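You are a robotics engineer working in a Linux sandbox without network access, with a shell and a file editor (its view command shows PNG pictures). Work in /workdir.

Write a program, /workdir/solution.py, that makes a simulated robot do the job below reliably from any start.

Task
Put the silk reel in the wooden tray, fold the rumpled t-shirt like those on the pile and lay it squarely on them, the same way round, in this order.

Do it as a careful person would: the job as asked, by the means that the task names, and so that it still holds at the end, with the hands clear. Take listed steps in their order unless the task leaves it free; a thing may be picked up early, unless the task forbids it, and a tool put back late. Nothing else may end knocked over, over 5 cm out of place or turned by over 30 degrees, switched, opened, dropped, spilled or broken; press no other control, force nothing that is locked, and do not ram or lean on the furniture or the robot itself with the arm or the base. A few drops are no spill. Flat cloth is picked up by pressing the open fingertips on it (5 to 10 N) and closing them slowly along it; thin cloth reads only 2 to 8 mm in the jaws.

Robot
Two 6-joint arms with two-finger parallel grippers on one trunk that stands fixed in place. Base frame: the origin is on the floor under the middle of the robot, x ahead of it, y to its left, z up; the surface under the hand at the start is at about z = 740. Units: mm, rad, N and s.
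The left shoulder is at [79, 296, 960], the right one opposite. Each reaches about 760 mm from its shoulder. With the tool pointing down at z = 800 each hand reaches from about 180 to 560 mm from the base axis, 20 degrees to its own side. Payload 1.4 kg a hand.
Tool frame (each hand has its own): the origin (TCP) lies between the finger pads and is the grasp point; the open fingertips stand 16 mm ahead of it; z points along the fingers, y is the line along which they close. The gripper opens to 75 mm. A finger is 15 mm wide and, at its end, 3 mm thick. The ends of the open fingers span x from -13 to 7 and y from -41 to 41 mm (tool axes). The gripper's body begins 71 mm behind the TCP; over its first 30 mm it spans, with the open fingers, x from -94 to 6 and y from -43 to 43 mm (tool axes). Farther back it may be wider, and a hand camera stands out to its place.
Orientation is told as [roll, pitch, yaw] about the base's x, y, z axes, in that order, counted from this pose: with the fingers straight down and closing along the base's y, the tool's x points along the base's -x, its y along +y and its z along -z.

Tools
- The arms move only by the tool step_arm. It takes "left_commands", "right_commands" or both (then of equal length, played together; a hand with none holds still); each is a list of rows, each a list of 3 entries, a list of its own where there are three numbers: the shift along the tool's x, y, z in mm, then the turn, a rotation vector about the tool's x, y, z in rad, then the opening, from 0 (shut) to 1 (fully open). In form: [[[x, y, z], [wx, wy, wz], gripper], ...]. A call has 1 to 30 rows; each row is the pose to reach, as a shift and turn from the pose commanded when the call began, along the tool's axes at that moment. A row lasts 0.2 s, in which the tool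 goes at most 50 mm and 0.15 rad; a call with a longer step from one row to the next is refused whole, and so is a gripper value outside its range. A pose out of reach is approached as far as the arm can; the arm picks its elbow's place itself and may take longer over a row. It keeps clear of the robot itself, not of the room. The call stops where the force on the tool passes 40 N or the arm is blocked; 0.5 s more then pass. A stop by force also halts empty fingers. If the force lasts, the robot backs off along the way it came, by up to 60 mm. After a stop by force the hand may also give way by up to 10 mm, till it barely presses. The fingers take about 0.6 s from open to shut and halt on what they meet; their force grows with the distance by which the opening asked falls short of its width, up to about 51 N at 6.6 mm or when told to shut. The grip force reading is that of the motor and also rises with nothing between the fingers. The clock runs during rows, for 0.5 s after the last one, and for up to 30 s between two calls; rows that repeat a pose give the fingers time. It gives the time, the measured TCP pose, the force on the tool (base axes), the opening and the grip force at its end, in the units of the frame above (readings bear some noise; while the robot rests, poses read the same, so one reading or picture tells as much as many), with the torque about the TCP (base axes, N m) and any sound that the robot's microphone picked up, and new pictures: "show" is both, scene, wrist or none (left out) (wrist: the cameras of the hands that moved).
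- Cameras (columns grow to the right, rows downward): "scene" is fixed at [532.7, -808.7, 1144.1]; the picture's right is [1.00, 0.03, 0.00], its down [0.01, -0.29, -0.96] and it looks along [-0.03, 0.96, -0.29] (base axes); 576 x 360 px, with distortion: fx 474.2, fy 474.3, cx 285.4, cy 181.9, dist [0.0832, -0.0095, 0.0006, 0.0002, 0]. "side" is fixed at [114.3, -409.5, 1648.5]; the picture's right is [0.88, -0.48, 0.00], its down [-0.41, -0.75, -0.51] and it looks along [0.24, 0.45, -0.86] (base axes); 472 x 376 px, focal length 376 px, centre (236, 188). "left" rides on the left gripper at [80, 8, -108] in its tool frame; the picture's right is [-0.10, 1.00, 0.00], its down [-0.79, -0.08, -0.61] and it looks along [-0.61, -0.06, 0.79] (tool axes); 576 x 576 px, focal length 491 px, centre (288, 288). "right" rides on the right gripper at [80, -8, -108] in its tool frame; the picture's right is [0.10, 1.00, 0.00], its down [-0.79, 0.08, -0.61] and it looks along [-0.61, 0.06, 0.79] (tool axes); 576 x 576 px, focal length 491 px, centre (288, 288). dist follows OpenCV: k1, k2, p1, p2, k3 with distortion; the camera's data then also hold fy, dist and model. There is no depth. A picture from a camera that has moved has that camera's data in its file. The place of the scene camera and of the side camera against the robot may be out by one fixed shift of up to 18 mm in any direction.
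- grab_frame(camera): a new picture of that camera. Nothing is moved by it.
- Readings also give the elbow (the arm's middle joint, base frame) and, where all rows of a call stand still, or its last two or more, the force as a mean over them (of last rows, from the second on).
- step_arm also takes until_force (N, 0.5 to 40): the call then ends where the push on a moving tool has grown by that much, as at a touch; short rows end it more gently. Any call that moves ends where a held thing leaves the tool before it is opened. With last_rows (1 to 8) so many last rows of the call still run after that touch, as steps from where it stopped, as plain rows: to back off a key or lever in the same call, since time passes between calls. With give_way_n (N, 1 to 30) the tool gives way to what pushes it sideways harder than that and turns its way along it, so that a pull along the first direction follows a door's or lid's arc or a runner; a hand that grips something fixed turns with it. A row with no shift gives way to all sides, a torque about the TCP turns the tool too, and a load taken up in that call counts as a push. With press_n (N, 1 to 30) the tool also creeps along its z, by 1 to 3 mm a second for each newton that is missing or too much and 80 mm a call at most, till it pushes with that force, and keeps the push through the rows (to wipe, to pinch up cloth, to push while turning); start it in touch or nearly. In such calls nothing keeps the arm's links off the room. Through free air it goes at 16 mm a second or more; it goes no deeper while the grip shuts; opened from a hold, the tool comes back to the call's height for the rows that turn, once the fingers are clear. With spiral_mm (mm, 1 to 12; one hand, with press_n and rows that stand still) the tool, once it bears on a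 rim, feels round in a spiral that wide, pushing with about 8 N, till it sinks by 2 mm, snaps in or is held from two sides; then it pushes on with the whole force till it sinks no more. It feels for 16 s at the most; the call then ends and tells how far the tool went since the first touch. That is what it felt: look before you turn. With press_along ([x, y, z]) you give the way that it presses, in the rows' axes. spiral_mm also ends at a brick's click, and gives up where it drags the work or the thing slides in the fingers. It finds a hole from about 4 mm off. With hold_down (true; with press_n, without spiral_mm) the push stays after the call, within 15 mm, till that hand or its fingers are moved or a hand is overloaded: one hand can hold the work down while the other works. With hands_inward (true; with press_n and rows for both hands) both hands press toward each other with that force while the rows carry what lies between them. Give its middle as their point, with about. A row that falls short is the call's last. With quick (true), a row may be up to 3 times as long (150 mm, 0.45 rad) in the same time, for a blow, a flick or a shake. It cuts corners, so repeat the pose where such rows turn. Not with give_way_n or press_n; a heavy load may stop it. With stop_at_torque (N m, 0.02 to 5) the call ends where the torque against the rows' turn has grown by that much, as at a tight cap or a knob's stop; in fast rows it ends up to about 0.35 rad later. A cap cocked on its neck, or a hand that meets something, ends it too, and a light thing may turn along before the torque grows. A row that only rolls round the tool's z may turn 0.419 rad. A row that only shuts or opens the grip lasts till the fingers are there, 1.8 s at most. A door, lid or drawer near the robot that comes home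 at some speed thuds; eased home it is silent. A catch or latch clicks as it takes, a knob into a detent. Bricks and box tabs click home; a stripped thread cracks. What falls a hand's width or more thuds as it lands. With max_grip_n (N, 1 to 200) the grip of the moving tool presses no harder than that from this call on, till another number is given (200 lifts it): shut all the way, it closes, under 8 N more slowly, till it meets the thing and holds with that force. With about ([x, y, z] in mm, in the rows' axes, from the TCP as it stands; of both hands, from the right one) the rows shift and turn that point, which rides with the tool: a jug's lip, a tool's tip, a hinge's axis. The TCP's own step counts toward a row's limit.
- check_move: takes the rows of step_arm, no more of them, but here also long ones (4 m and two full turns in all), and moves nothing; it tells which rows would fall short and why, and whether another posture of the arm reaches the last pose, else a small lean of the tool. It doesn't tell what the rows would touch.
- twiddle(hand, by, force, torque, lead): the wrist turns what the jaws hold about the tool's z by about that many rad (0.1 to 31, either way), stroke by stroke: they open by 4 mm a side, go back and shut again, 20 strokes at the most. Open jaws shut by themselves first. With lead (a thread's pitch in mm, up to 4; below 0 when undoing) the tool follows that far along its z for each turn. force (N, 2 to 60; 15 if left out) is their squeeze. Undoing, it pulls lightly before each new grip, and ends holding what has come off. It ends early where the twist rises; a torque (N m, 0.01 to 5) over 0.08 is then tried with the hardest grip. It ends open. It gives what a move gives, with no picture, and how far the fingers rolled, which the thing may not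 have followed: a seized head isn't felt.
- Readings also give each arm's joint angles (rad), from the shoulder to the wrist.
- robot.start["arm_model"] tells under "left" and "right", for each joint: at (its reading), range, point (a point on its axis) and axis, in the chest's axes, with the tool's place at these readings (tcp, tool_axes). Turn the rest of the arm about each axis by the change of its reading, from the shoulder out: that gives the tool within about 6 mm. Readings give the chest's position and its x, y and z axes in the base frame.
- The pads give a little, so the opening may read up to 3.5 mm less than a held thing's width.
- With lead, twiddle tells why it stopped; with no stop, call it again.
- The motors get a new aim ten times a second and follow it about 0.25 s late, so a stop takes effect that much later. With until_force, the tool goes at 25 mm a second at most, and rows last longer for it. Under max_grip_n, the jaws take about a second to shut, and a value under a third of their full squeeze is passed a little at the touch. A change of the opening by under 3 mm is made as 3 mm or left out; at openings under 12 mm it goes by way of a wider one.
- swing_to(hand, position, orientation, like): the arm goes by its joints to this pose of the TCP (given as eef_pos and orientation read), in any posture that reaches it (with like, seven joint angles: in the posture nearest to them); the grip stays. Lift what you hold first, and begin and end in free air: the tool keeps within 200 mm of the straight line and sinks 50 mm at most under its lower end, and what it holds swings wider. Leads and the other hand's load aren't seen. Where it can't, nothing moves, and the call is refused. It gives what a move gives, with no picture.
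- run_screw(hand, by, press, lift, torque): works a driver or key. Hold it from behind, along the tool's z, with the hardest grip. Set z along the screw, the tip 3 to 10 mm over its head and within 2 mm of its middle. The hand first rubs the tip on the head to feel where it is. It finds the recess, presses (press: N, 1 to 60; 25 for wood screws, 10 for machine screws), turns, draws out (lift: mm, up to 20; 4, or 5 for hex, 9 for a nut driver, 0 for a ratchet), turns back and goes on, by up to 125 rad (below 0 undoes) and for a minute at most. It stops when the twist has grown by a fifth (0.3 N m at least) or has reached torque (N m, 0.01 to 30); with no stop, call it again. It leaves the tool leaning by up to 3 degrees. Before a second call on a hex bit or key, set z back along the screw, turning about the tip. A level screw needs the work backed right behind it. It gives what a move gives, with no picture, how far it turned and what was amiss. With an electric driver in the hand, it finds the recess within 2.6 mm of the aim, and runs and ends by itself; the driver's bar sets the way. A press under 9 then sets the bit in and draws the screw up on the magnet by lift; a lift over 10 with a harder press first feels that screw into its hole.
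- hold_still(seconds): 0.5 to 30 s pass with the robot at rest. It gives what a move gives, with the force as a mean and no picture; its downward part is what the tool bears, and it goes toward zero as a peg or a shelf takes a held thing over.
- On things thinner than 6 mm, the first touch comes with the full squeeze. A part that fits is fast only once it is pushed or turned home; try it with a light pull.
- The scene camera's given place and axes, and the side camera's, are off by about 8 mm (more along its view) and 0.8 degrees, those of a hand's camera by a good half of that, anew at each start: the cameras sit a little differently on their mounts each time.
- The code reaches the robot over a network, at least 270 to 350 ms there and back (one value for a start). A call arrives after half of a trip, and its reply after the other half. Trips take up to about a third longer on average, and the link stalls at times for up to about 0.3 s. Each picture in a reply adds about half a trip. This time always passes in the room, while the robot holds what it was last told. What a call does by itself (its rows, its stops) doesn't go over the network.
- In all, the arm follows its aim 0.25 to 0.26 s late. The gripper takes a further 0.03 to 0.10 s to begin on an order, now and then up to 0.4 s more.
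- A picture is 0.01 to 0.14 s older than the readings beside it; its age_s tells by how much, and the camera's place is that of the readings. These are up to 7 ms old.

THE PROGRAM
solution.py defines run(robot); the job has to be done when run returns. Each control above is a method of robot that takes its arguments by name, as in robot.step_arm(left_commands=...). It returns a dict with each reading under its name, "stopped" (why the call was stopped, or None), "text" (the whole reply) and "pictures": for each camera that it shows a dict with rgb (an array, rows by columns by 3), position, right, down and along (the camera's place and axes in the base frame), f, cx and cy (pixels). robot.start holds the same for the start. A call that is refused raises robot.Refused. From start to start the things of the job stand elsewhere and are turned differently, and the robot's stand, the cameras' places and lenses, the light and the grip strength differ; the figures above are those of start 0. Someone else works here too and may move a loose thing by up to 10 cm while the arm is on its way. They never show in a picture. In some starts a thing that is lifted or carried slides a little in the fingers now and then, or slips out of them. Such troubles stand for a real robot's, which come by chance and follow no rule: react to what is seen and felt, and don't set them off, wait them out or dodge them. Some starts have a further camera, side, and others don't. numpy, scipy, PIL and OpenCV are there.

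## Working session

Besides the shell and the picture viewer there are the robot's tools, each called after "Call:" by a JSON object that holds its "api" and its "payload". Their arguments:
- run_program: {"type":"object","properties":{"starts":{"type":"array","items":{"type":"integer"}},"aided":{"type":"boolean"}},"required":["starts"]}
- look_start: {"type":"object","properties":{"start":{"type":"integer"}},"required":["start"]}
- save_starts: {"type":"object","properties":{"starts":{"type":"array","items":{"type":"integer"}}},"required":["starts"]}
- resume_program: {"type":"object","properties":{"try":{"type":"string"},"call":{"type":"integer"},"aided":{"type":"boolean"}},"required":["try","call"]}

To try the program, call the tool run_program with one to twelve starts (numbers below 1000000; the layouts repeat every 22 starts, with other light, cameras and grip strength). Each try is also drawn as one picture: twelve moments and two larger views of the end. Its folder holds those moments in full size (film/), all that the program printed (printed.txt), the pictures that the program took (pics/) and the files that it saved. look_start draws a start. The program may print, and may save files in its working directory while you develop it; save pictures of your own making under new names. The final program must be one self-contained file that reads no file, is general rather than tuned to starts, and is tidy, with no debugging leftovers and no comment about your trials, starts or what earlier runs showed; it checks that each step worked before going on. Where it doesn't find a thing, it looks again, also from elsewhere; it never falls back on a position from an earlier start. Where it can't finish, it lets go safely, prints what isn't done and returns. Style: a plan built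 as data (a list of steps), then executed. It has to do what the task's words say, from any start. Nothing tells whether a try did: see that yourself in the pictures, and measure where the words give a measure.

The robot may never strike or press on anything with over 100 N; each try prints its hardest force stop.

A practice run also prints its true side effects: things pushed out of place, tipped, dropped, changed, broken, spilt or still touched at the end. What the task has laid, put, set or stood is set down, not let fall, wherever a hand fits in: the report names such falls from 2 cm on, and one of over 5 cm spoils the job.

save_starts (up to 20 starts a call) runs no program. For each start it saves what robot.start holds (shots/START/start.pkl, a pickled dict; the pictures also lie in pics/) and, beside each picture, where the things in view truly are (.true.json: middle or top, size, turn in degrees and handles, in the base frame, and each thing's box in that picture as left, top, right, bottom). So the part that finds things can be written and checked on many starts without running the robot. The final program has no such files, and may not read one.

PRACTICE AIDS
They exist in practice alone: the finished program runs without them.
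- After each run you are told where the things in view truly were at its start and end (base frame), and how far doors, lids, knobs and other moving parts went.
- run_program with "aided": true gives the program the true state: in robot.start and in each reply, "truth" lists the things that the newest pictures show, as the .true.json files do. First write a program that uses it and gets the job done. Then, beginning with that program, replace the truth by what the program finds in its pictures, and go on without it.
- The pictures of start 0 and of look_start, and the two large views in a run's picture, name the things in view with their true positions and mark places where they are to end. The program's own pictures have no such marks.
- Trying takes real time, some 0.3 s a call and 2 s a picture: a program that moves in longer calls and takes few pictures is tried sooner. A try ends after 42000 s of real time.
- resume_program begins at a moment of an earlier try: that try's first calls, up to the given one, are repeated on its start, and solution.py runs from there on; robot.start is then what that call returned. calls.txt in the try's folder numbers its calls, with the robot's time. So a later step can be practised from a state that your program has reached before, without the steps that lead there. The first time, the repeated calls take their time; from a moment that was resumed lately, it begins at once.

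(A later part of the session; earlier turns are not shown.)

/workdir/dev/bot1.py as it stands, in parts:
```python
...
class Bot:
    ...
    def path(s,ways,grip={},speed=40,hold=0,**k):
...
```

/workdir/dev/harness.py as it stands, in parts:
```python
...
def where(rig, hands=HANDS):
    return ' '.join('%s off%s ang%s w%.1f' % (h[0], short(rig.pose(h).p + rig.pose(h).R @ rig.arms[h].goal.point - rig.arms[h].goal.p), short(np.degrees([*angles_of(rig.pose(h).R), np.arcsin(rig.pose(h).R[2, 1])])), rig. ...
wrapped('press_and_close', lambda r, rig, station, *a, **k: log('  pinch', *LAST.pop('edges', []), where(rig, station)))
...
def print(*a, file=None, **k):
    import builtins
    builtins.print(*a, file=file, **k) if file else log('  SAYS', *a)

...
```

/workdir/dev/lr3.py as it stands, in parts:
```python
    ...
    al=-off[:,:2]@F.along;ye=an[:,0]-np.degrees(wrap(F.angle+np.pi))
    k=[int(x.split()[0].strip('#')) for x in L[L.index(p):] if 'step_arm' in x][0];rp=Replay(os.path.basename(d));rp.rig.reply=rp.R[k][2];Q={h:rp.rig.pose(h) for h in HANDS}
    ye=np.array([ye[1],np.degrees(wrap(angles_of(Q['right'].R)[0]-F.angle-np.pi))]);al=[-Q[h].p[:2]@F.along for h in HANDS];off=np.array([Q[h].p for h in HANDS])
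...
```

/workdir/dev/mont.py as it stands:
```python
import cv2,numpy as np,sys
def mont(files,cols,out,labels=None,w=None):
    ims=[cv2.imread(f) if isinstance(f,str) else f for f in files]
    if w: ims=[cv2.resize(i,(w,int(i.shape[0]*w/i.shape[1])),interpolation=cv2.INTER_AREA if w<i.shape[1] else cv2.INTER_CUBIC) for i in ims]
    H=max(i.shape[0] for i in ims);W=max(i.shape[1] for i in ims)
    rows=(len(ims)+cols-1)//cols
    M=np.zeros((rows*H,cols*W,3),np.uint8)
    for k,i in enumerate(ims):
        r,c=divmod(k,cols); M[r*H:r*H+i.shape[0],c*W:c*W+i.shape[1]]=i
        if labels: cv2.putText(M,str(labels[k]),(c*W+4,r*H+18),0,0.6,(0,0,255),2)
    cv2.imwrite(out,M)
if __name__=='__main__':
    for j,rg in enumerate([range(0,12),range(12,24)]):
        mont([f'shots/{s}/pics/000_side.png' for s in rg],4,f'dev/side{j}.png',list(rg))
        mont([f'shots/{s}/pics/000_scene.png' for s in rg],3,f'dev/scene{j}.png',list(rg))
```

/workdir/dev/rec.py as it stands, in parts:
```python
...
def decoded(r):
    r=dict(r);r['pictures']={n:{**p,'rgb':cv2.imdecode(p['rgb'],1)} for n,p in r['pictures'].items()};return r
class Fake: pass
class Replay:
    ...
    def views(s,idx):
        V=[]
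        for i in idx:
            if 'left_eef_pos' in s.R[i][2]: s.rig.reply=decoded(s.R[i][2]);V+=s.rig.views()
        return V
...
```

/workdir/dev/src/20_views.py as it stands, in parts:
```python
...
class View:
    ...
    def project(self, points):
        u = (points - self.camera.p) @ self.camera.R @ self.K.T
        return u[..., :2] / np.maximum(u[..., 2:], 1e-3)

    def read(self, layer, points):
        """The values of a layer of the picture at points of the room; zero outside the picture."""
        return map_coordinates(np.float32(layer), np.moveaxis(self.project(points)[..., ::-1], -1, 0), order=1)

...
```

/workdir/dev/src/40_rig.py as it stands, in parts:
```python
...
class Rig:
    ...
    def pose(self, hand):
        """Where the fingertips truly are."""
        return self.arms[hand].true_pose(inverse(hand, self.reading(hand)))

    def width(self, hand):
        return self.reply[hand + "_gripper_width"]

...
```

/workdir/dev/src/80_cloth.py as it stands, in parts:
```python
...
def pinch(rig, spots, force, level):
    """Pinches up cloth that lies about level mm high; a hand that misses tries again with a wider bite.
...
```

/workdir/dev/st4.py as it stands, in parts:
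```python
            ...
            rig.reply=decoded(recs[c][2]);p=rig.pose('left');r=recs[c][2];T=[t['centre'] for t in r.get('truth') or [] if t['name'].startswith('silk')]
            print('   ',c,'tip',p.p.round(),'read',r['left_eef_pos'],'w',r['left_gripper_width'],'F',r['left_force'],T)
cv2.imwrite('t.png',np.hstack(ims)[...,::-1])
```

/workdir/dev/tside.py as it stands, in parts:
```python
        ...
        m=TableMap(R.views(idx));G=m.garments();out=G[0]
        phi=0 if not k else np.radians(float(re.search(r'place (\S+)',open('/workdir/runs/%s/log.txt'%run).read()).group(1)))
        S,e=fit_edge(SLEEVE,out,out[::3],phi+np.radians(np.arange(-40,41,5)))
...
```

View /workdir/dev/t.png

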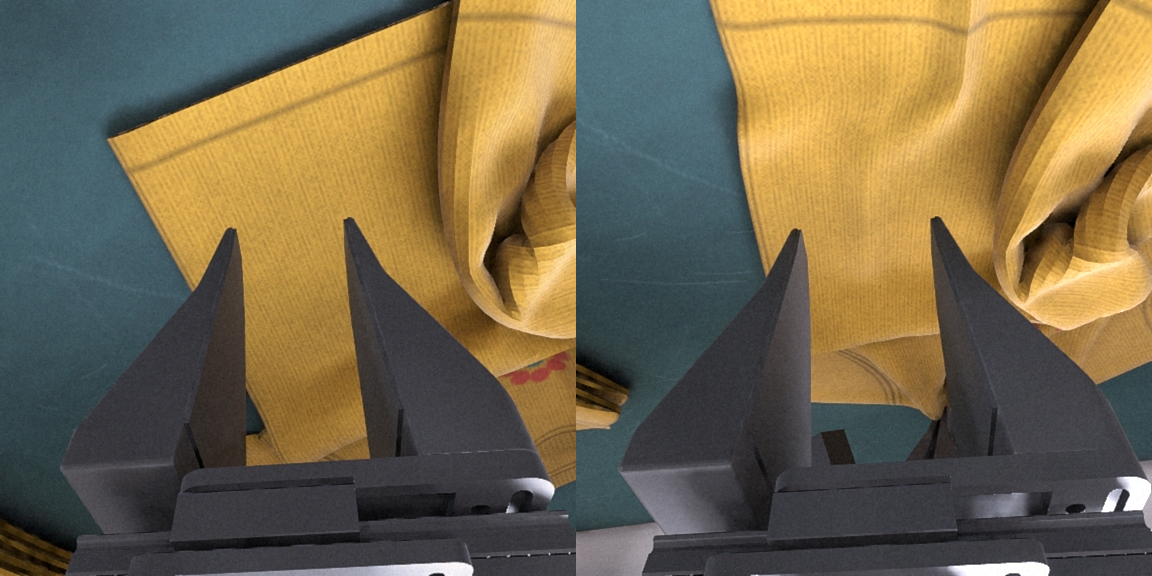

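```bash
cd /workdir/dev; python3 - <<'E'
import glob,re,os,json,collections
A=collections.defaultdict(list)
for d in sorted(glob.glob('/workdir/runs/*_start*')):
    b=int(os.path.basename(d)[:3]);s=int(d.split('start')[1])
    if b<83 or not os.path.exists(d+'/log.txt'): continue
    L=open(d+'/log.txt').read()
    m=re.search(r'\nA t.*?(?=\nB t|\Z)',L,re.S)
    if m:
        p=[l for l in m.group(0).split('\n') if l.startswith('  pinch')];q=re.search(r'\nB t.*?pinch.*? w([\d.]+)',L,re.S)
        if p: A[s%22].append('%s/%s' %(re.findall(r' w([\d.]+)',p[0])[0],q.group(1) if q else '-'))
for k in sorted(A): print(k,*A[k])
E
grep -n 'TABLE_FRONT' src/*.py | head -3; python3 - <<'E'
from rec import *
ims=[]
for run in ('115_start290','088_start205','104_start249','115_start305','115_start306','115_start286'):
    rp=Replay(run);L=open('/workdir/runs/%s/log.txt'%run).read();L=L[L.index('\nA t'):].split('\n');p=[i for i,l in enumerate(L) if l.startswith('  pinch')][0];k=int(L[p-1].split()[0].strip('#'))
    rp.rig.reply=rp.R[k-1][2];P=rp.rig.pose('left');f=rp.rig.reply['left_force'];rp.rig.reply=rp.R[k][2];Q=rp.rig.pose('left');w=rp.rig.width('left')
    v=[v for v in rp.views([max(i for i in range(k) if rp.R[i][0]=='step_arm' and rp.R[i][2]['pictures'])]) if v.arm.hand=='left'][0];im=v.rgb[...,::-1].copy()
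    for s in(-16,16): cv2.drawMarker(im,tuple(int(x) for x in v.project(P.p+s*P.R[:,1])),(255,0,0),0,12,2)
    cv2.putText(im,'%s w%.1f'%(run[-3:],w),(90,20),0,.7,(0,0,255),2);ims.append(im[:330,80:480]);print(run,w,f,P.p.round(),((Q.p-P.p)@P.R).round(1))
cv2.imwrite('t.png',np.vstack([np.hstack(ims[:3]),np.hstack(ims[3:])]))
E
```

```text
0 4.2/2.0 3.2/2.2 4.3/2.2 4.8/5.2 4.1/2.3 4.8/2.3 3.2/- 4.6/- 4.6/3.4 3.2/2.2 2.9/2.9 4.4/2.9
1 2.8/1.8 4.8/1.4 3.7/2.0 3.6/2.2 2.6/2.3 4.5/2.1
2 2.9/2.1 4.8/2.7 3.2/2.0 3.0/2.1 4.2/2.0 3.7/- 4.4/3.7 4.3/3.1
3 3.1/2.1 4.6/4.6 4.7/2.1 2.7/2.3 4.3/2.2 4.2/2.2
4 4.8/1.9 2.0/- 2.2/-
5 4.3/5.8 3.9/2.1 4.8/5.6
6 4.4/2.0
7 2.1/2.9 2.2/2.2 2.6/2.4 4.4/2.9
8 4.3/1.9 2.9/3.7
9 4.4/2.1 4.5/2.9 4.4/2.2 4.8/2.0 4.4/2.3 4.3/2.0
10 4.6/2.6 2.7/- 4.3/2.3
11 4.0/2.0 4.0/2.3 3.7/2.2 3.1/2.1
12 4.2/4.8 2.6/-
13 5.0/2.1 2.6/2.3 3.9/2.2 4.9/2.0 4.6/1.9 5.0/2.2 4.6/2.5 4.9/3.1 4.8/2.0
14 3.0/2.5 4.3/2.0
15 4.3/2.3 3.0/3.0 4.4/1.9
16 3.4/2.7 4.3/2.2 4.2/2.2
17 2.2/4.3 4.5/3.0 3.9/1.6 3.8/2.2 3.4/- 4.5/- 3.9/2.0 2.3/2.3 2.6/2.2
18 5.0/2.2 4.2/2.1 2.5/2.0 4.5/3.2 4.0/2.1
19 4.6/3.2 2.6/2.0 4.3/2.0 4.0/2.2 5.0/2.2 2.3/2.4
20 3.0/2.3 5.1/2.4 4.6/3.0 4.7/2.3 2.4/2.4
21 4.7/2.5 4.9/2.1 2.4/2.4 2.5/4.0 2.8/2.4 4.1/2.6 3.8/4.1 2.8/1.8 3.8/3.5
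src/00_head.py:18:TABLE_Z, TABLE_FRONT = 740.0, 200.0      # the top, and from where on it is in easy reach
src/60_find.py:79:        if min(sides) > 55 and max(sides) < 175 and middle[0] > TABLE_FRONT:
src/60_find.py:125:    return reel_near(views, [patch.mean(axis=0) for patch in patches if area(patch) < 2500 and patch[:, 0].min() > TABLE_FRONT][:8])
115_start290 2.0 [3.2, 0.4, 17.7] [263. 100. 746.] [ 1.3 -1.9 -0.1]Traceback (most recent call last):
  File "<stdin>", line 4, in <module>
  File "/workdir/dev/rec.py", line 15, in __init__
    s.R=load(run);f=Fake();f.start=decoded(s.R[0][2]);s.rig=Rig(f)
        ~~~~^^^^^
  File "/workdir/dev/rec.py", line 6, in load
    f=open(f'/workdir/runs/{run}/rec.pkl','rb');R=[]
FileNotFoundError: [Errno 2] No such file or directory: '/workdir/runs/088_start205/rec.pkl'
```

View /workdir/dev/t.png

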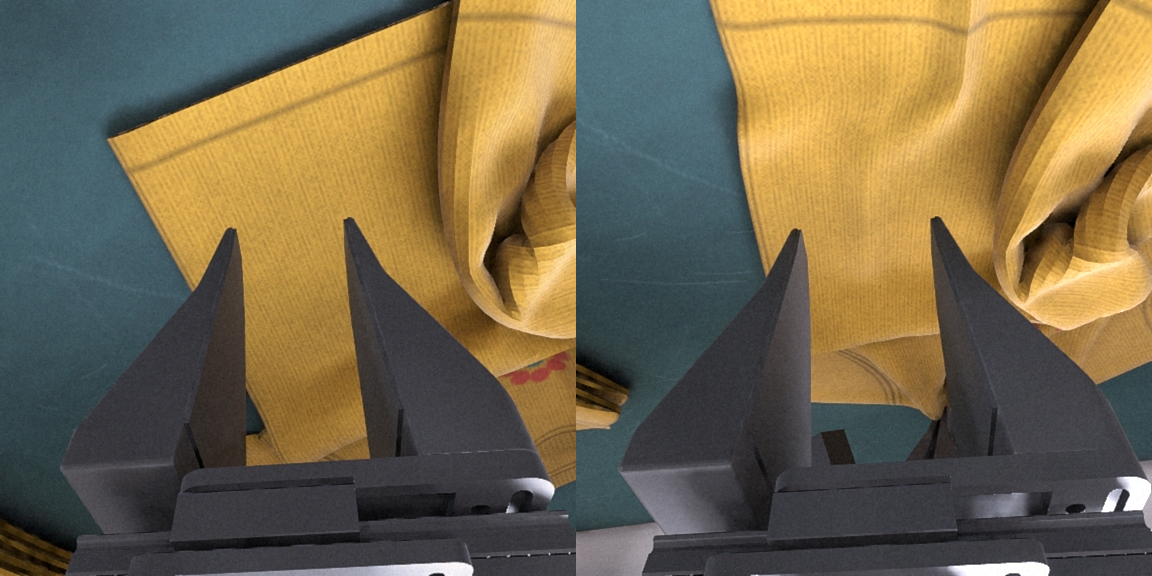

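```bash
cd /workdir/dev; ls; wc -l src/*; cat src/80_cloth.py
```

```text
base0.py
bot1.py
build.sh
cal0.py
cal1.py
cal2.py
cf.py
checks.pkl
col.pkl
col.py
colr.pkl
cs.py
drift.pkl
e1.py
e2.py
ed.py
en.py
exp1.py
exp10.py
exp11.py
exp12.py
exp13.py
exp14.py
exp2.py
exp3.py
exp4.py
exp5.py
exp6.py
exp7.py
exp8.py
exp9.py
fake.py
fc.py
fitcol.py
fitcol2.py
fitcol3.py
geo.pkl
geo0.pkl
geo1.pkl
harness.py
kin0.py
kp.py
layouts.json
lg.sh
ln.py
ln2.py
ln3.py
ln4.py
ln5.py
lr.py
lr.sh
lr2.py
lr3.py
m_005_start2.pkl
m_005_start3.pkl
m_005_start37.pkl
m_005_start9.pkl
mktruth.py
mm.py
mont.py
nk.py
oa.py
old
q1.py
queue.txt
rec.py
room.py
rr.py
scene0.png
scene1.png
show.py
side0.png
side1.png
src
st.py
st2.py
st3.py
st4.py
summ.py
t.png
t1.png
t2.png
t_005_start2.png
t_005_start3.png
t_005_start37.png
t_005_start9.png
ta.py
tc.py
tcal.py
tcol.py
tcol2.py
tcol3.py
tcolr.py
td.py
te.py
tf.py
tf2.py
tfail.py
tfail2.py
tfail3.py
tg.py
tgeo.py
tgeo2.py
th.py
th2.py
tips.py
tk.py
tm.py
tp.py
tplace.py
tplan.py
tpost.py
tr.py
tr1.py
tr2.py
tsag.py
tside.py
u.png
un.py
vis.py
w.png
x1.py
x1_plans.txt
x2.py
x3.py
xcommon.py
xfold.py
xgrip.py
xres.py
zs.py
   28 src/00_head.py
  129 src/10_geometry.py
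  168 src/12_paths.py
   94 src/20_views.py
  134 src/30_calib.py
  213 src/40_rig.py
  104 src/50_map.py
  135 src/60_find.py
  113 src/70_reel.py
  119 src/80_cloth.py
  302 src/82_fold.py
   76 src/90_plan.py
 1615 total


# ---------------------------------------------------------------- handling cloth
# A spot is a goal for a pinch, measured from a place on the cloth's edge where "out" points away from the cloth.
# The jaws start at its opening, and hold all layers there if they end no narrower than its least width.

Spot = namedtuple("Spot", "goal edge out opening least")
HOVER = (4, 4, 0.2, 0.12, 0.06)


def spot(edge, out, inset, opening, yaw, least=1.5):
    return Spot(Goal(at_height(edge - inset * out, 0), yaw, 0.1, LEVEL), edge, out, opening, least)


def edge_shift(view, spot, level):
    """How much farther out than expected the view shows the spot's edge."""
    steps = np.arange(-45, 31.0)
    band = Frame(spot.edge, heading(spot.out)).placed(np.stack(np.meshgrid(steps, np.arange(-4, 5.0)), axis=-1))
    cloth, table = (view.read(layer, at_height(band, level)).mean(axis=0) for layer in (view.colours.cloth, view.colours.table))
    agreement = np.cumsum(cloth - table)
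    best = agreement.argmax()
    if agreement[best] < 4 or agreement[best] - agreement[-1] < 2:
        raise Trouble("the edge of the shirt is not where it was")
    return steps[best] + 0.5


def press_and_close(rig, station, force, level):
    """Presses the open fingertips on the cloth and closes them along it; takes that up again if a layer slips."""
    rig.move(lifted(station, 2 * level + 6), speed=150)
    arms = {hand: rig.arms[hand] for hand in station}
    for _ in range(6):
        try:
            rig.move(station, speed=100)
            rig.play({hand: [arm.told + share * (arm.pressing(force) - arm.told) for share in (0.2, 0.4, 0.6, 0.8, 1, 1)]
                      for hand, arm in arms.items()})
            steps = max(int(max(arm.opening for arm in arms.values()) - 7) // 8, 0)
            return rig.play({hand: [arm.told] * (steps + 1) for hand, arm in arms.items()},
                            {hand: [*np.linspace(arm.opening, min(arm.opening, 14), steps + 1)[1:], 0.0]
                             for hand, arm in arms.items()})
        except Stopped as stop:
            if "left the tool" not in str(stop):
                raise
            for hand, arm in arms.items():
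                arm.opening = rig.width(hand) * (rig.width(hand) > 12)


def spread(rig, ways, rise=0.0):
    """Loosens the hands and strokes the pinched edges flat, each hand along its way, as the jaws open."""
    rig.set_jaws(ways, [18.0])
    rig.move({hand: goal._replace(p=goal.p + [*ways[hand], rise]) for hand, goal in rig.goals(ways).items()}, speed=25, jaws=50.0)


def pinch(rig, spots, force, level):
    """Pinches up cloth that lies about level mm high; a hand that misses tries again with a wider bite.

    Returns the spots as they were taken."""
    taken, waiting = {}, list(spots)
    for wider, share in ((0, 1.0), (6, 0.93), (12, 0.7)):
        for hand in waiting:
            rig.open_with_next_move([hand], min(spots[hand].opening + wider, OPEN))
        edges = {hand: spots[hand].goal._replace(p=at_height((spots[hand].edge + spots[hand].goal.p[:2]) / 2, level))
                 for hand in waiting}
        views = rig.look(shifted(rig.backed_off(edges, 85), 0, HOVER))
        for hand in waiting:
            goal, _, out, opening, _ = spots[hand]
            shift = (edge_shift(views[hand], spots[hand], level) - wider / 2) * out
            taken[hand] = spots[hand]._replace(goal=goal._replace(p=goal.p + [*shift, 0]), opening=opening + wider)
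            rig.arms[hand].held_from = lifted({hand: taken[hand].goal}, level + 8)[hand]
        station = {hand: taken[hand].goal for hand in waiting}
        try:
            press_and_close(rig, station, force, level)
            rig.move(lifted(station, 10), speed=60)
        except Stopped:
            rig.move(lifted(station, 10), speed=60)
        waiting = [hand for hand in station
                   if rig.arms[hand].opening > 0 or not share * spots[hand].least <= rig.width(hand) < 20]
        if not waiting:
            return taken
        spread(rig, {hand: spots[hand].out * (spots[hand].opening / 2 - 3) for hand in waiting}, rise=level / 2)
        rig.move(lifted(rig.goals(waiting), 30))
    raise Trouble("the fingers get no hold of the shirt")


def let_go(rig, opening, sweep=np.zeros(2), apart=np.zeros(2)):
    """Opens both hands a little, strokes the pinched ridge flat along the sweep, and draws them up."""
    rig.set_jaws(HANDS, [opening])
    swept = {hand: goal._replace(p=goal.p + [*(sweep + SIDE[hand] * apart), 2], slack=CARRY) for hand, goal in rig.goals().items()}
    rig.move(swept, lifted(swept, 25), lifted(swept, 80), speed=120)
    rig.open_with_next_move()


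def see_shirt(job, frame, targets, level):
    """Looks at pairs of places of a frame, then at whatever part of the shirt was not in view; notes its outline."""
    rig, views = job.rig, []
    for pair in targets:
        views += rig.look({hand: watching(hand, frame.at(*place), level) for hand, place in zip(HANDS, pair)}).values()
    beside_pile = clearance(painted(job.pile.frame.placed(FOLDED))) > 22
    for _ in range(3):
        seen = TableMap(views, level)
        found = outlines(solid(seen.cloth & beside_pile, 4), 15000)
        if not found:
            views += gaze(rig, SURVEY)
            continue
        job.shirt = found[0]
        cut = job.shirt[read_map(clearance(solid(~seen.seen, 6)), job.shirt) < 5]
        if len(cut) < 12:
            return
        place = cut[len(cut) // 2]
        views.append(rig.look(alone(nearer_hand(place), watching(nearer_hand(place), place, level)))[nearer_hand(place)])
    if not found:
        raise Trouble("the shirt is not to be seen")


def span_at(points, a, axis=0):
    """The least and the greatest of the other coordinate where an outline crosses a line."""
    other = points[abs(points[:, axis] - a) < 6, 1 - axis]
    if not len(other):
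        raise Trouble("the shirt has lost its shape")
    return other.min(), other.max()
```

```bash
cd /workdir/dev; cat src/82_fold.py; cat src/90_plan.py
```

```text
# ---------------------------------------------------------------- folding the shirt
# The shirt is hung by its right fold line and laid face down, which folds that side in. Then the other side is
# folded in, and the shoulders over to the hem. The strip's frame points to the collar; in it the left hand works
# at the lesser coordinates.

SLEEVE = np.array([(108, 165), (81, 115), (0, 0), (-82, 62), (-68, 90)], float)   # about its tip, toward the collar
CORNER = np.array([(110, 0), (0, 0), (0, 110)], float)                            # side seam and hem
SHOULDER_FOLD, HEM_FOLD = (104, 158), 61        # where the fold line ends: from the sleeve's tip, from the side seam
WIDTH, SLEEVE_TIP = 174.0, 118.0                # of the strip; how far ahead of its middle a flat sleeve ends

# The room that the strip takes, and the places of both hands (along, across, height) that are hardest to reach.
FOOTPRINT = dotted(np.array([(200, 105), (-222, 105), (-222, -160), (-40, -160), (92, -245), (222, -57), (222, 57)]), 40)
HARDEST_AT_FIRST = [((-186, -270, 345), (186, -270, 345)), ((-186, 88, 8), (186, 88, 8)),
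                    ((-200, -142, 0), (88, -230, 0)), ((-180, -142, 85), (108, -230, 85)), ((170, -80, 0, 0.1), (170, 80, 0))]
HARDEST_AT_LAST = [((330, -80, 165, 0.1), (330, 80, 165)), ((30, -78, 0), (30, 78, 0))]

# The ways of the hands. To where the shirt hangs: share of the way, height. Laying it down: along and across the strip,
# height; the drag toward the hem rolls out the lower sleeve's edge, which tends to land tucked under.
SWING = ((0.03, 270), (0.15, 375), (0.3, 375), (0.45, 375), (0.6, 375), (0.8, 375), (1, 375))
LAY_DOWN = ((40, -275, 348), (40, -240, 305), (0, -165, 252), (0, -78, 190), (0, 30, 90), (0, 75, 28), (0, 88, 8))
# Folding a side in: share of the way, height as a share of the flap. Folding in half: share of the way, height, twist.
SIDE_ARC = ((0, 0), (0.15, 0.3), (0.4, 0.5), (0.62, 0.46), (0.82, 0.22), (1, 0))
HALF_ARC = ((0.2, 160, 0), (0.42, 140, 0), (0.66, 87, 0)), ((0.82, 55, 0.1), (0.97, 36, 0.9), (1, 24, 1))
USUAL_DRIFT = 8.0          # to the left, of a strip that is drawn along by its shoulders
# Onto the pile: way and height as shares of the hanging length, tilt.
PILE_ARC = ((0.02, 1.12, 0.6), (0.15, 0.92, 0.6), (0.42, 0.7, 0.55), (0.72, 0.48, 0.5), (0.98, 0.3, 0.4))

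# Carrying the folded shirt: each hand's bite at a side edge, the least width of all its layers in the jaws, the height
# of the pinched ridge, and where in the pile's frame its fold is aimed so that it settles on the pile's edge.
BITES, ALL_LAYERS, RIDGE = {"left": 33.0, "right": 28.0}, 6.3, 24.0
FOLD_AIM, FOLD_TURN = (-129.0, 18.5), -0.14
FULL_REACH = 766.0
# Smoothing: where along the pile the hands draw the cloth apart, and how far they go lengthwise as they do.
TUGS = ((-60, 0), (-10, 0), (35, 10), (-80, -10))


def find_side(outline, collar):
    """The frames of the sleeve and of the hem's corner that lie flat on the right of a shirt seen with its collar ahead."""
    sleeve, miss = fit_edge(SLEEVE, outline, outline[::3], collar + np.radians(np.arange(-40, 41, 5)))
    near = outline[np.linalg.norm(outline - sleeve.at(-290, 100), axis=1) < 130]
    if miss > 6 or not len(near):
        raise Trouble("the shirt shows no flat sleeve")
    corner, miss = fit_edge(CORNER, outline, near, sleeve.angle + np.radians(np.arange(-40, 36, 5)))
    if miss > 6:
        raise Trouble("the shirt shows no flat corner")
    return sleeve, corner


def efforts(arms, frames, pairs):
    """For each frame, how hard the hands find pairs of places (along, across, height) in it; at height 0 they pinch."""
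    def goal(frame, a, u, h, turn=np.pi):
        slack = (1, 1, 0.15, 0.12, 0.02) if h == 0 else (2, 2, 2, 0.8, 2)
        return Goal(at_height(frame.at(a, u), h), wrap(frame.angle + turn), 0.1, slack)

    return sum(postures(arms, [{hand: goal(frame, *place) for hand, place in zip(HANDS, pair)} for frame in frames])[1]
               for pair in pairs)


def place_for_strip(job):
    """Where to lay the shirt and where to draw its hem to, clear of the other things and with every fold in reach."""
    others = job.others | (painted(job.tray.frame.placed(box(TRAY_SIZE))) > 0)
    frames = [Frame(middle, np.radians(angle)) for angle in range(-175, -100, 10)
              for middle in np.mgrid[440:561:20, -110:111:20].reshape(2, -1).T]
    costs = crowding(read_map(clearance(others), np.array([f.placed(FOOTPRINT) for f in frames])).min(axis=1), 30, 8)
    costs += [crowding(f.at(186, -270)[0], 220, 12) for f in frames]
    hopeful = np.argsort(costs)[:160]
    costs = costs[hopeful] + efforts(job.rig.arms, [frames[i] for i in hopeful], HARDEST_AT_FIRST)
    choices = [(costs[i], frames[hopeful[i]], a) for i in np.argsort(costs)[:50] for a in (-70, -45, -20, 5)]
    hems = [Frame(frame.at(a, 0), frame.angle) for _, frame, a in choices]
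    best = np.argmin([choice[0] for choice in choices] + efforts(job.rig.arms, hems, HARDEST_AT_LAST))
    return choices[best][1], hems[best].origin


def lies_face_up(job):
    frame = Frame(job.shirt.mean(axis=0), 0.0)
    see_shirt(job, frame, (((90, 110), (100, -140)), ((-110, 90), (-110, -130))), level=3)
    return area(job.shirt) > 80000


def turn_face_down(job):
    """Hangs the shirt by the ends of its right fold line, which smooths it, and lays it down on its front."""
    rig = job.rig
    sleeve, corner = find_side(job.shirt, 0.0)
    job.strip, job.landing = place_for_strip(job)
    strip, at_hem, at_shoulder = job.strip, corner.at(0, HEM_FOLD), sleeve.at(*SHOULDER_FOLD)
    tab = float(np.clip(TABLE_FRONT + 20 - at_hem[0], 28, 50))
    askew = np.clip((290 - corner.at(tab, HEM_FOLD)[0]) / 300, 0, 0.15)     # the wrist needs room in front of the trunk
    far = np.clip((reach("right", at_shoulder) - 600) / 80, 0, 1)           # slanting fingers need a wider bite
    spots = {"left": spot(at_hem, -corner.along, tab, 32, wrap(corner.angle - askew), least=2.25),
             "right": spot(at_shoulder, sleeve.along, 9 - 3 * far, 42 + 14 * far, wrap(sleeve.angle))}
    station = {hand: taken.goal for hand, taken in pinch(rig, spots, force=9, level=3).items()}
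    ends = np.array([tab - 234, 186 + 26 * far])

    def line(frame, u, h, slack=0):
        return {hand: Goal(at_height(frame.at(a, u), h), frame.angle, 0.0, CARRY) for hand, a in zip(HANDS, ends + [slack, 0])}

    start, angle = (station["left"].p + station["right"].p)[:2] / 2, heading(station["right"].p - station["left"].p)
    swing = [line(Frame(start + (strip.at(0, -277) - start) * s ** 2 + np.sin(np.pi * s) * np.array([50, -40]),
                        angle + (strip.angle - angle) * s), 0, h, slack=10) for s, h in SWING]
    rig.move(lifted(station, 110, CARRY), *swing, speed=160, rest=3)
    check_hold(rig)
    rig.move(*(line(Frame(strip.at(a, 0), strip.angle), u, h) for a, u, h in LAY_DOWN), speed=120)
    let_go(rig, 20.0)


def lies_face_down(job):
    see_shirt(job, job.strip, (((-160, -90), (170, 40)), ((130, -150), (-120, 50))), level=4)
    points = job.strip.of(job.shirt)
    slope, edge = np.polyfit(*np.transpose([(a, span_at(points, a)[1]) for a in range(-170, 171, 20)]), 1)
    job.strip = Frame(job.strip.at(0, edge - WIDTH / 2), job.strip.angle + np.arctan(slope))
    return 95000 < area(job.shirt) < 130000 and np.ptp(points[:, 0]) > 400


def fold_other_side(job):
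    """Takes the hem's corner and the sleeve's tip, draws the sleeve straight, and turns that side over."""
    rig, strip = job.rig, job.strip
    sleeve, corner = find_side(job.shirt, strip.angle)
    spots = {"left": spot(corner.at(18, 0), -corner.across, 10, 26, wrap(corner.angle + np.pi)),
             "right": spot(sleeve.placed(10 * unit(SLEEVE[3])), -strip.across, 14, 30, wrap(strip.angle + np.pi))}
    taken = pinch(rig, spots, force=7, level=3)
    lengthwise = strip.of(job.shirt)[:, 0]
    droop = np.clip((lengthwise.min() + lengthwise.max()) / 2 + SLEEVE_TIP - strip.of(sleeve.origin)[0], 0, 45)
    stations = [{} for _ in SIDE_ARC]
    for hand, ahead, tug, loop in (("left", 0, 0, 8), ("right", droop, 9, 18)):
        goal = taken[hand].goal
        straight = goal.p[:2] + ahead * (strip.along - 0.4 * strip.across)
        flap = -WIDTH / 2 - strip.of(straight)[1] - taken[hand].opening / 2
        for station, (share, rise) in zip(stations, SIDE_ARC):
            place = straight + (share * (2 * flap - loop + tug) - tug) * strip.across
            station[hand] = goal._replace(p=at_height(place, 16 + rise * flap), slack=CARRY)
    rig.move(*stations, speed=110)
    check_hold(rig)
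    let_go(rig, 16.0, sweep=28 * strip.across)


def fit_strip(job, end, length):
    """The frame between the strip's long sides with its origin on the straight end (1 or -1), and by how much it misses."""
    shape = np.array([(-end * length, 90), (0, 90), (0, -90), (-end * length, -90)], float)
    last = end * np.max(end * job.strip.of(job.shirt)[:, 0])
    origins = job.strip.placed(np.mgrid[-30:31:5, -30:31:5].reshape(2, -1).T + [last, 0])
    return fit_edge(shape, job.shirt, origins, job.strip.angle + np.radians(np.arange(-20, 21, 4)))


def is_a_strip(job):
    see_shirt(job, job.strip, (((-160, -40), (170, 40)), ((150, -60), (-120, 50))), level=8)
    job.hem, miss = fit_strip(job, -1, 360)
    return miss < 12 and np.ptp(job.hem.of(job.shirt)[:, 1]) < WIDTH + 45


def drift(view, hem, side):
    """How far the strip's lower layer has moved to the left, as its side edge shows under the lifted shoulders."""
    shifts = USUAL_DRIFT + np.arange(-35, 36)

    def seen(layer, u):
        band = hem.placed(np.stack(np.meshgrid(np.arange(20, 130, 2), u + shifts), axis=-1))
        return view.read(layer[:ROWS_PAST_A_LOAD], at_height(band, 5))

    edges = sum(seen(view.colours.cloth, side + gap) * seen(view.colours.table, side - gap) for gap in (3, 6, 10, 15, 20))
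    return shifts[np.argmax(edges.mean(axis=1) - 0.004 * abs(shifts - USUAL_DRIFT))]


def stroke_collar(rig, hem):
    """Holds the folded shirt down near its fold and strokes over its middle to the hem: a collar that stands up falls flat."""
    def station(a, h, held_at=6):
        return {"left": Goal(at_height(hem.at(a, 0), h), wrap(hem.angle + np.pi / 2), 0.3, CARRY),
                "right": Goal(at_height(hem.at(150, 20), held_at), azimuth("right", hem.origin) - 0.6, 0.3, CARRY)}

    rig.open_with_next_move(["left"], 14.0)
    rig.open_with_next_move(["right"], 40.0)
    rig.move(station(75, 80, 70), way=ROAM)
    rig.move(station(75, 25), station(0, 25), station(-65, 34), station(-65, 100, 76), speed=100)
    rig.open_with_next_move()


def fold_in_half(job):
    """Lifts the shoulders, draws the hem to where they can be laid on it, and lays them there with the collar up."""
    rig, hem = job.rig, job.hem
    points, spots = hem.of(job.shirt), {}
    yaws = {"left": wrap(hem.angle + 0.1), "right": wrap(hem.angle + np.pi)}
    for index, hand in enumerate(HANDS):
        side = span_at(points, points[:, 0].max() - 60)[index]
        a = span_at(points, side + SIDE[hand] * 16, axis=1)[1] - 18
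        spots[hand] = spot(hem.at(a, span_at(points, a - 10)[index]), -SIDE[hand] * hem.across, 12, 36, yaws[hand])
    held = {hand: hem.of(taken.goal.p) for hand, taken in pinch(rig, spots, force=8, level=8).items()}
    start, middle = np.mean(list(held.values()), axis=0)

    def hold(a, h, turned_over, aside=0.0, twist=0.0):
        station = {}
        for hand, (own, u) in held.items():
            ahead, higher = (own - start) * direction(np.pi * turned_over)
            place = at_height(hem.at(a + ahead, u + aside + SIDE[hand] * 10 * min(twist + 0.4, 1)), h + higher)
            station[hand] = Goal(place, yaws[hand] + SIDE[hand] * 1.65 * twist, 0.1, (0.7, 0.7, 0.15, 0.4, 1.0))
        return station

    def arc(part, aside):
        return (hold(far + (end - far) * share, h, 0.3 + 0.7 * share, aside * min(0.3 + share, 1), twist) for share, h, twist in part)

    landing = hem.of(job.landing)[0]
    far, end = landing + start - 81, landing + 26
    sides = np.median([span_at(points, a) for a in range(25, 150, 20)], axis=0)
    rig.move(hold(start - 4, 40, 0.1), hold(start + 0.3 * (far - start), 132, 0.25), hold(far, 165, 0.3), speed=100, rest=2)
    check_hold(rig)
    rig.move(*arc(HALF_ARC[0], USUAL_DRIFT + sides.mean() - middle), speed=100, rest=1, show="wrist")
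    aside = drift(rig.views()[0], Frame(hem.at(landing, 0), hem.angle), sides[0]) + sides.mean() - middle
    rig.move(*arc(HALF_ARC[1], aside), speed=100)
    check_hold(rig)
    let_go(rig, 24.0, sweep=-42 * hem.along, apart=-12 * hem.across)
    job.strip = Frame(hem.at(end + 45, middle + aside), hem.angle)
    stroke_collar(rig, Frame(hem.at(landing, middle + aside), hem.angle))


def is_folded(job):
    see_shirt(job, job.strip, (((-70, -60), (70, 90)), ((70, -90), (-70, 60))), level=14)
    job.fold, miss = fit_strip(job, 1, 170)
    length, width = np.ptp(job.fold.of(job.shirt), axis=0)
    return miss < 12 and length < 275 and width < WIDTH + 70


def out_of_reach(place):
    """How far to the left a place has to move for the left hand to get there."""
    ahead, aside = place[:2] - shoulder("left")[:2]
    return max(-aside - np.sqrt(FULL_REACH ** 2 - ahead ** 2), 0.0)


def lay_on_pile(job):
    """Hangs the folded shirt by its side edges, sets its fold on the pile's near edge and lays it out from there."""
    rig, fold = job.rig, job.fold
    job.pile = locate(rig, "pile", find_pile, job.pile, PILE_HEIGHT)
    pile = job.pile.frame
    far, points = min(out_of_reach(pile.at(35, 45)) / 20, 1), fold.of(job.shirt)
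    length = 161 - 12 * far             # from the fold to the hands
    sides = span_at(points, -length)
    shorter = np.ptp(FOLDED[:, 0]) + np.median([span_at(points, u, axis=1)[0] for u in range(-60, 61, 20)])
    centring = np.clip(0.3 * shorter, 0, 9) + 6 * far
    spots = {hand: spot(fold.at(-length, u), -SIDE[hand] * fold.across, BITES[hand], 2 * BITES[hand] + 6,
                        wrap(fold.angle + np.pi), ALL_LAYERS) for hand, u in zip(HANDS, sides)}
    taken = pinch(rig, spots, force=9, level=12)
    # A shirt hangs aslant from a right hand that took it askew, or from a left hand at the end of its reach.
    aslant = np.clip(wrap(angles_of(rig.pose("right").R)[0] - fold.angle - np.pi), -0.35, 0.2) - 0.12 * far
    start = Frame(fold.at(-length, np.mean(sides)), fold.angle)
    target = Frame(pile.placed(np.add(FOLD_AIM, (centring, 47 * aslant))), wrap(pile.angle) - np.pi + FOLD_TURN - 0.4 * aslant)
    across = {hand: start.of(taken[hand].goal.p)[1] + SIDE[hand] * 11 for hand in HANDS}
    leaves = {hand: np.append(RIDGE * fold.along, 0) @ rig.pose(hand).R for hand in HANDS}      # where the cloth leaves the jaws

    def hold(frame, a, h, tilt=0.6, hanging=1.0):
        aside = [0, out_of_reach(frame.at(a, across["left"]))]
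        return {hand: Goal(at_height(frame.at(a, across[hand]) + aside, h), wrap(frame.angle + np.pi), tilt, CARRY,
                           hanging * leaves[hand]) for hand in HANDS}

    free, end = length - RIDGE, -length - 10
    high = free + 80
    rig.move(hold(start, 30, 60, 0.3), hold(start, 80, 160, 0.4), hold(start, 110, high), speed=120, rest=1)
    check_hold(rig)
    between = Frame((start.at(110, 0) + target.at(-60, 0)) / 2, target.angle)
    rig.move(hold(between, 0, high), hold(target, 0, high), speed=150, rest=3)
    rig.move(*(hold(target, -a * free, PILE_HEIGHT + h * free, tilt) for a, h, tilt in PILE_ARC),
             hold(target, end, PILE_HEIGHT + 20, 0.3, hanging=0), speed=100)
    short = out_of_reach(target.at(end, across["left"]))
    outward = {hand: SIDE[hand] * BITES[hand] * pile.across for hand in HANDS}
    if short > 6:                       # the right hand draws the shirt the rest of the way alone
        spread(rig, {"left": outward.pop("left")})
        rig.move(shifted(rig.goals(["right"]), [0, -short, 0]), speed=40)
    spread(rig, outward)
    let_go(rig, 50.0)


def smooth_out(job):
    """Presses the cloth near both side edges and draws it apart, at each place that the left hand reaches."""
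    rig, pile = job.rig, job.pile.frame

    def pressing(a, u):
        return {hand: Goal(at_height(pile.at(a, SIDE[hand] * u), PILE_HEIGHT + 9), wrap(pile.angle), 0.3, CARRY) for hand in HANDS}

    rig.open_with_next_move(HANDS, 14.0)
    rig.move(lifted(pressing(TUGS[0][0], 76), 70), way=ROAM)
    for a, ahead in TUGS:
        if out_of_reach(pile.at(a, 58)) < 3:
            start, end = pressing(a, 58), pressing(a + ahead, 76)
            rig.move(lifted(start, 40), start, speed=80)
            rig.move(end, speed=25, rest=1)
            rig.move(lifted(end, 45))
    rig.open_with_next_move()


def overhang(job):
    """By how much the cloth on the pile reaches past the pile's edges."""
    pile, level = job.pile.frame, PILE_HEIGHT + 15
    seen = TableMap(inspect(job.rig, nearer_hand(pile.origin), pile.origin, level), level)
    found = outlines(solid(seen.cloth, 4), 15000)
    if not found:
        raise Trouble("the pile is not to be seen")
    return np.max(abs(pile.of(found[0])), axis=0) - FOLDED.max(axis=0)


def lies_on_pile(job):
    return overhang(job).max() < 45


def lies_squarely(job):
    return overhang(job).max() < 25


# ---------------------------------------------------------------- the plan


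class Job:
    """The robot, and what was last seen of each thing."""

    def __init__(self, robot):
        self.rig = Rig(robot)
        self.views = self.rig.views()
        self.room = self.others = self.reel = self.tray = self.pile = self.shirt = None
        self.strip = self.landing = self.hem = self.fold = None
        self.matches = 0


def survey(job):
    """Looks over the table with both hands, and learns from the pictures where the hands truly are."""
    rig = job.rig
    rig.restart()
    job.views += gaze(rig, OUTSKIRTS if job.room else SURVEY)
    job.matches = calibrate(rig.arms, job.views)
    job.room = TableMap(job.views)
    job.reel, job.tray, job.pile = (find(job.views) for find in (find_reel, find_tray, find_pile))
    job.shirt = next(iter(outlines(solid(job.room.cloth, 4), 60000)), None)


def knows_the_table(job):
    if job.matches < 30 or any(thing is None for thing in (job.reel, job.tray, job.pile, job.shirt)):
        return False
    to_be_moved = painted(job.shirt) | painted(job.reel.frame.origin + box(np.array([60, 60])))
    job.others = job.room.taken() & (clearance(to_be_moved) > 12)
    across = to_places(np.argwhere(solid(job.room.table, 10))[:, ::-1])[:, 1]
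    for hand, arm in job.rig.arms.items():
        arm.side_room = max(SIDE_ROOM, np.max(SIDE[hand] * across))
        arm.pile = at_height(job.pile.frame.origin, -100), np.append(abs(FOLDED @ job.pile.frame.axes).max(axis=0) + 8, 100 + PILE_HEIGHT + 15)
    return True


# A step: what it achieves, the look that tells whether it can begin, the deed, the look that tells whether it worked.
Step = namedtuple("Step", "aim ready deed done tries")
PLAN = [
    Step("find the things on the table", None, survey, knows_the_table, 3),
    Step("put the silk reel in the tray", sees_reel_and_tray, put_reel_in_tray, reel_is_in_tray, 5),
    Step("lay the t-shirt face down with one side folded in", lies_face_up, turn_face_down, lies_face_down, 3),
    Step("fold in its other side", lies_face_down, fold_other_side, is_a_strip, 3),
    Step("fold it in half", is_a_strip, fold_in_half, is_folded, 3),
    Step("lay it on the pile", is_folded, lay_on_pile, lies_on_pile, 3),
    Step("smooth it so that it lies squarely", lies_on_pile, smooth_out, lies_squarely, 2),
]


def carry_out(job, step, just_seen):
    """Tries a step, each time after a fresh look, until it is seen to have worked. Returns whether it did."""
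    for attempt in range(step.tries):
        try:
            if step.ready and (attempt or step.ready is not just_seen) and not step.ready(job):
                return False
            step.deed(job)
            if step.done(job):
                return True
            print(f"Did not manage to {step.aim}.")
        except (Trouble, job.rig.robot.Refused) as trouble:
            print(f"Could not {step.aim}: {trouble}.")
            let_go_safely(job.rig)
    return False


def run(robot):
    job, just_seen = Job(robot), None
    for index, step in enumerate(PLAN):
        if not carry_out(job, step, just_seen):
            print("Not done:", "; ".join(left.aim for left in PLAN[index:]))
            return
        just_seen = step.done
    print("The reel is in the tray, and the t-shirt lies folded on the pile.")
```

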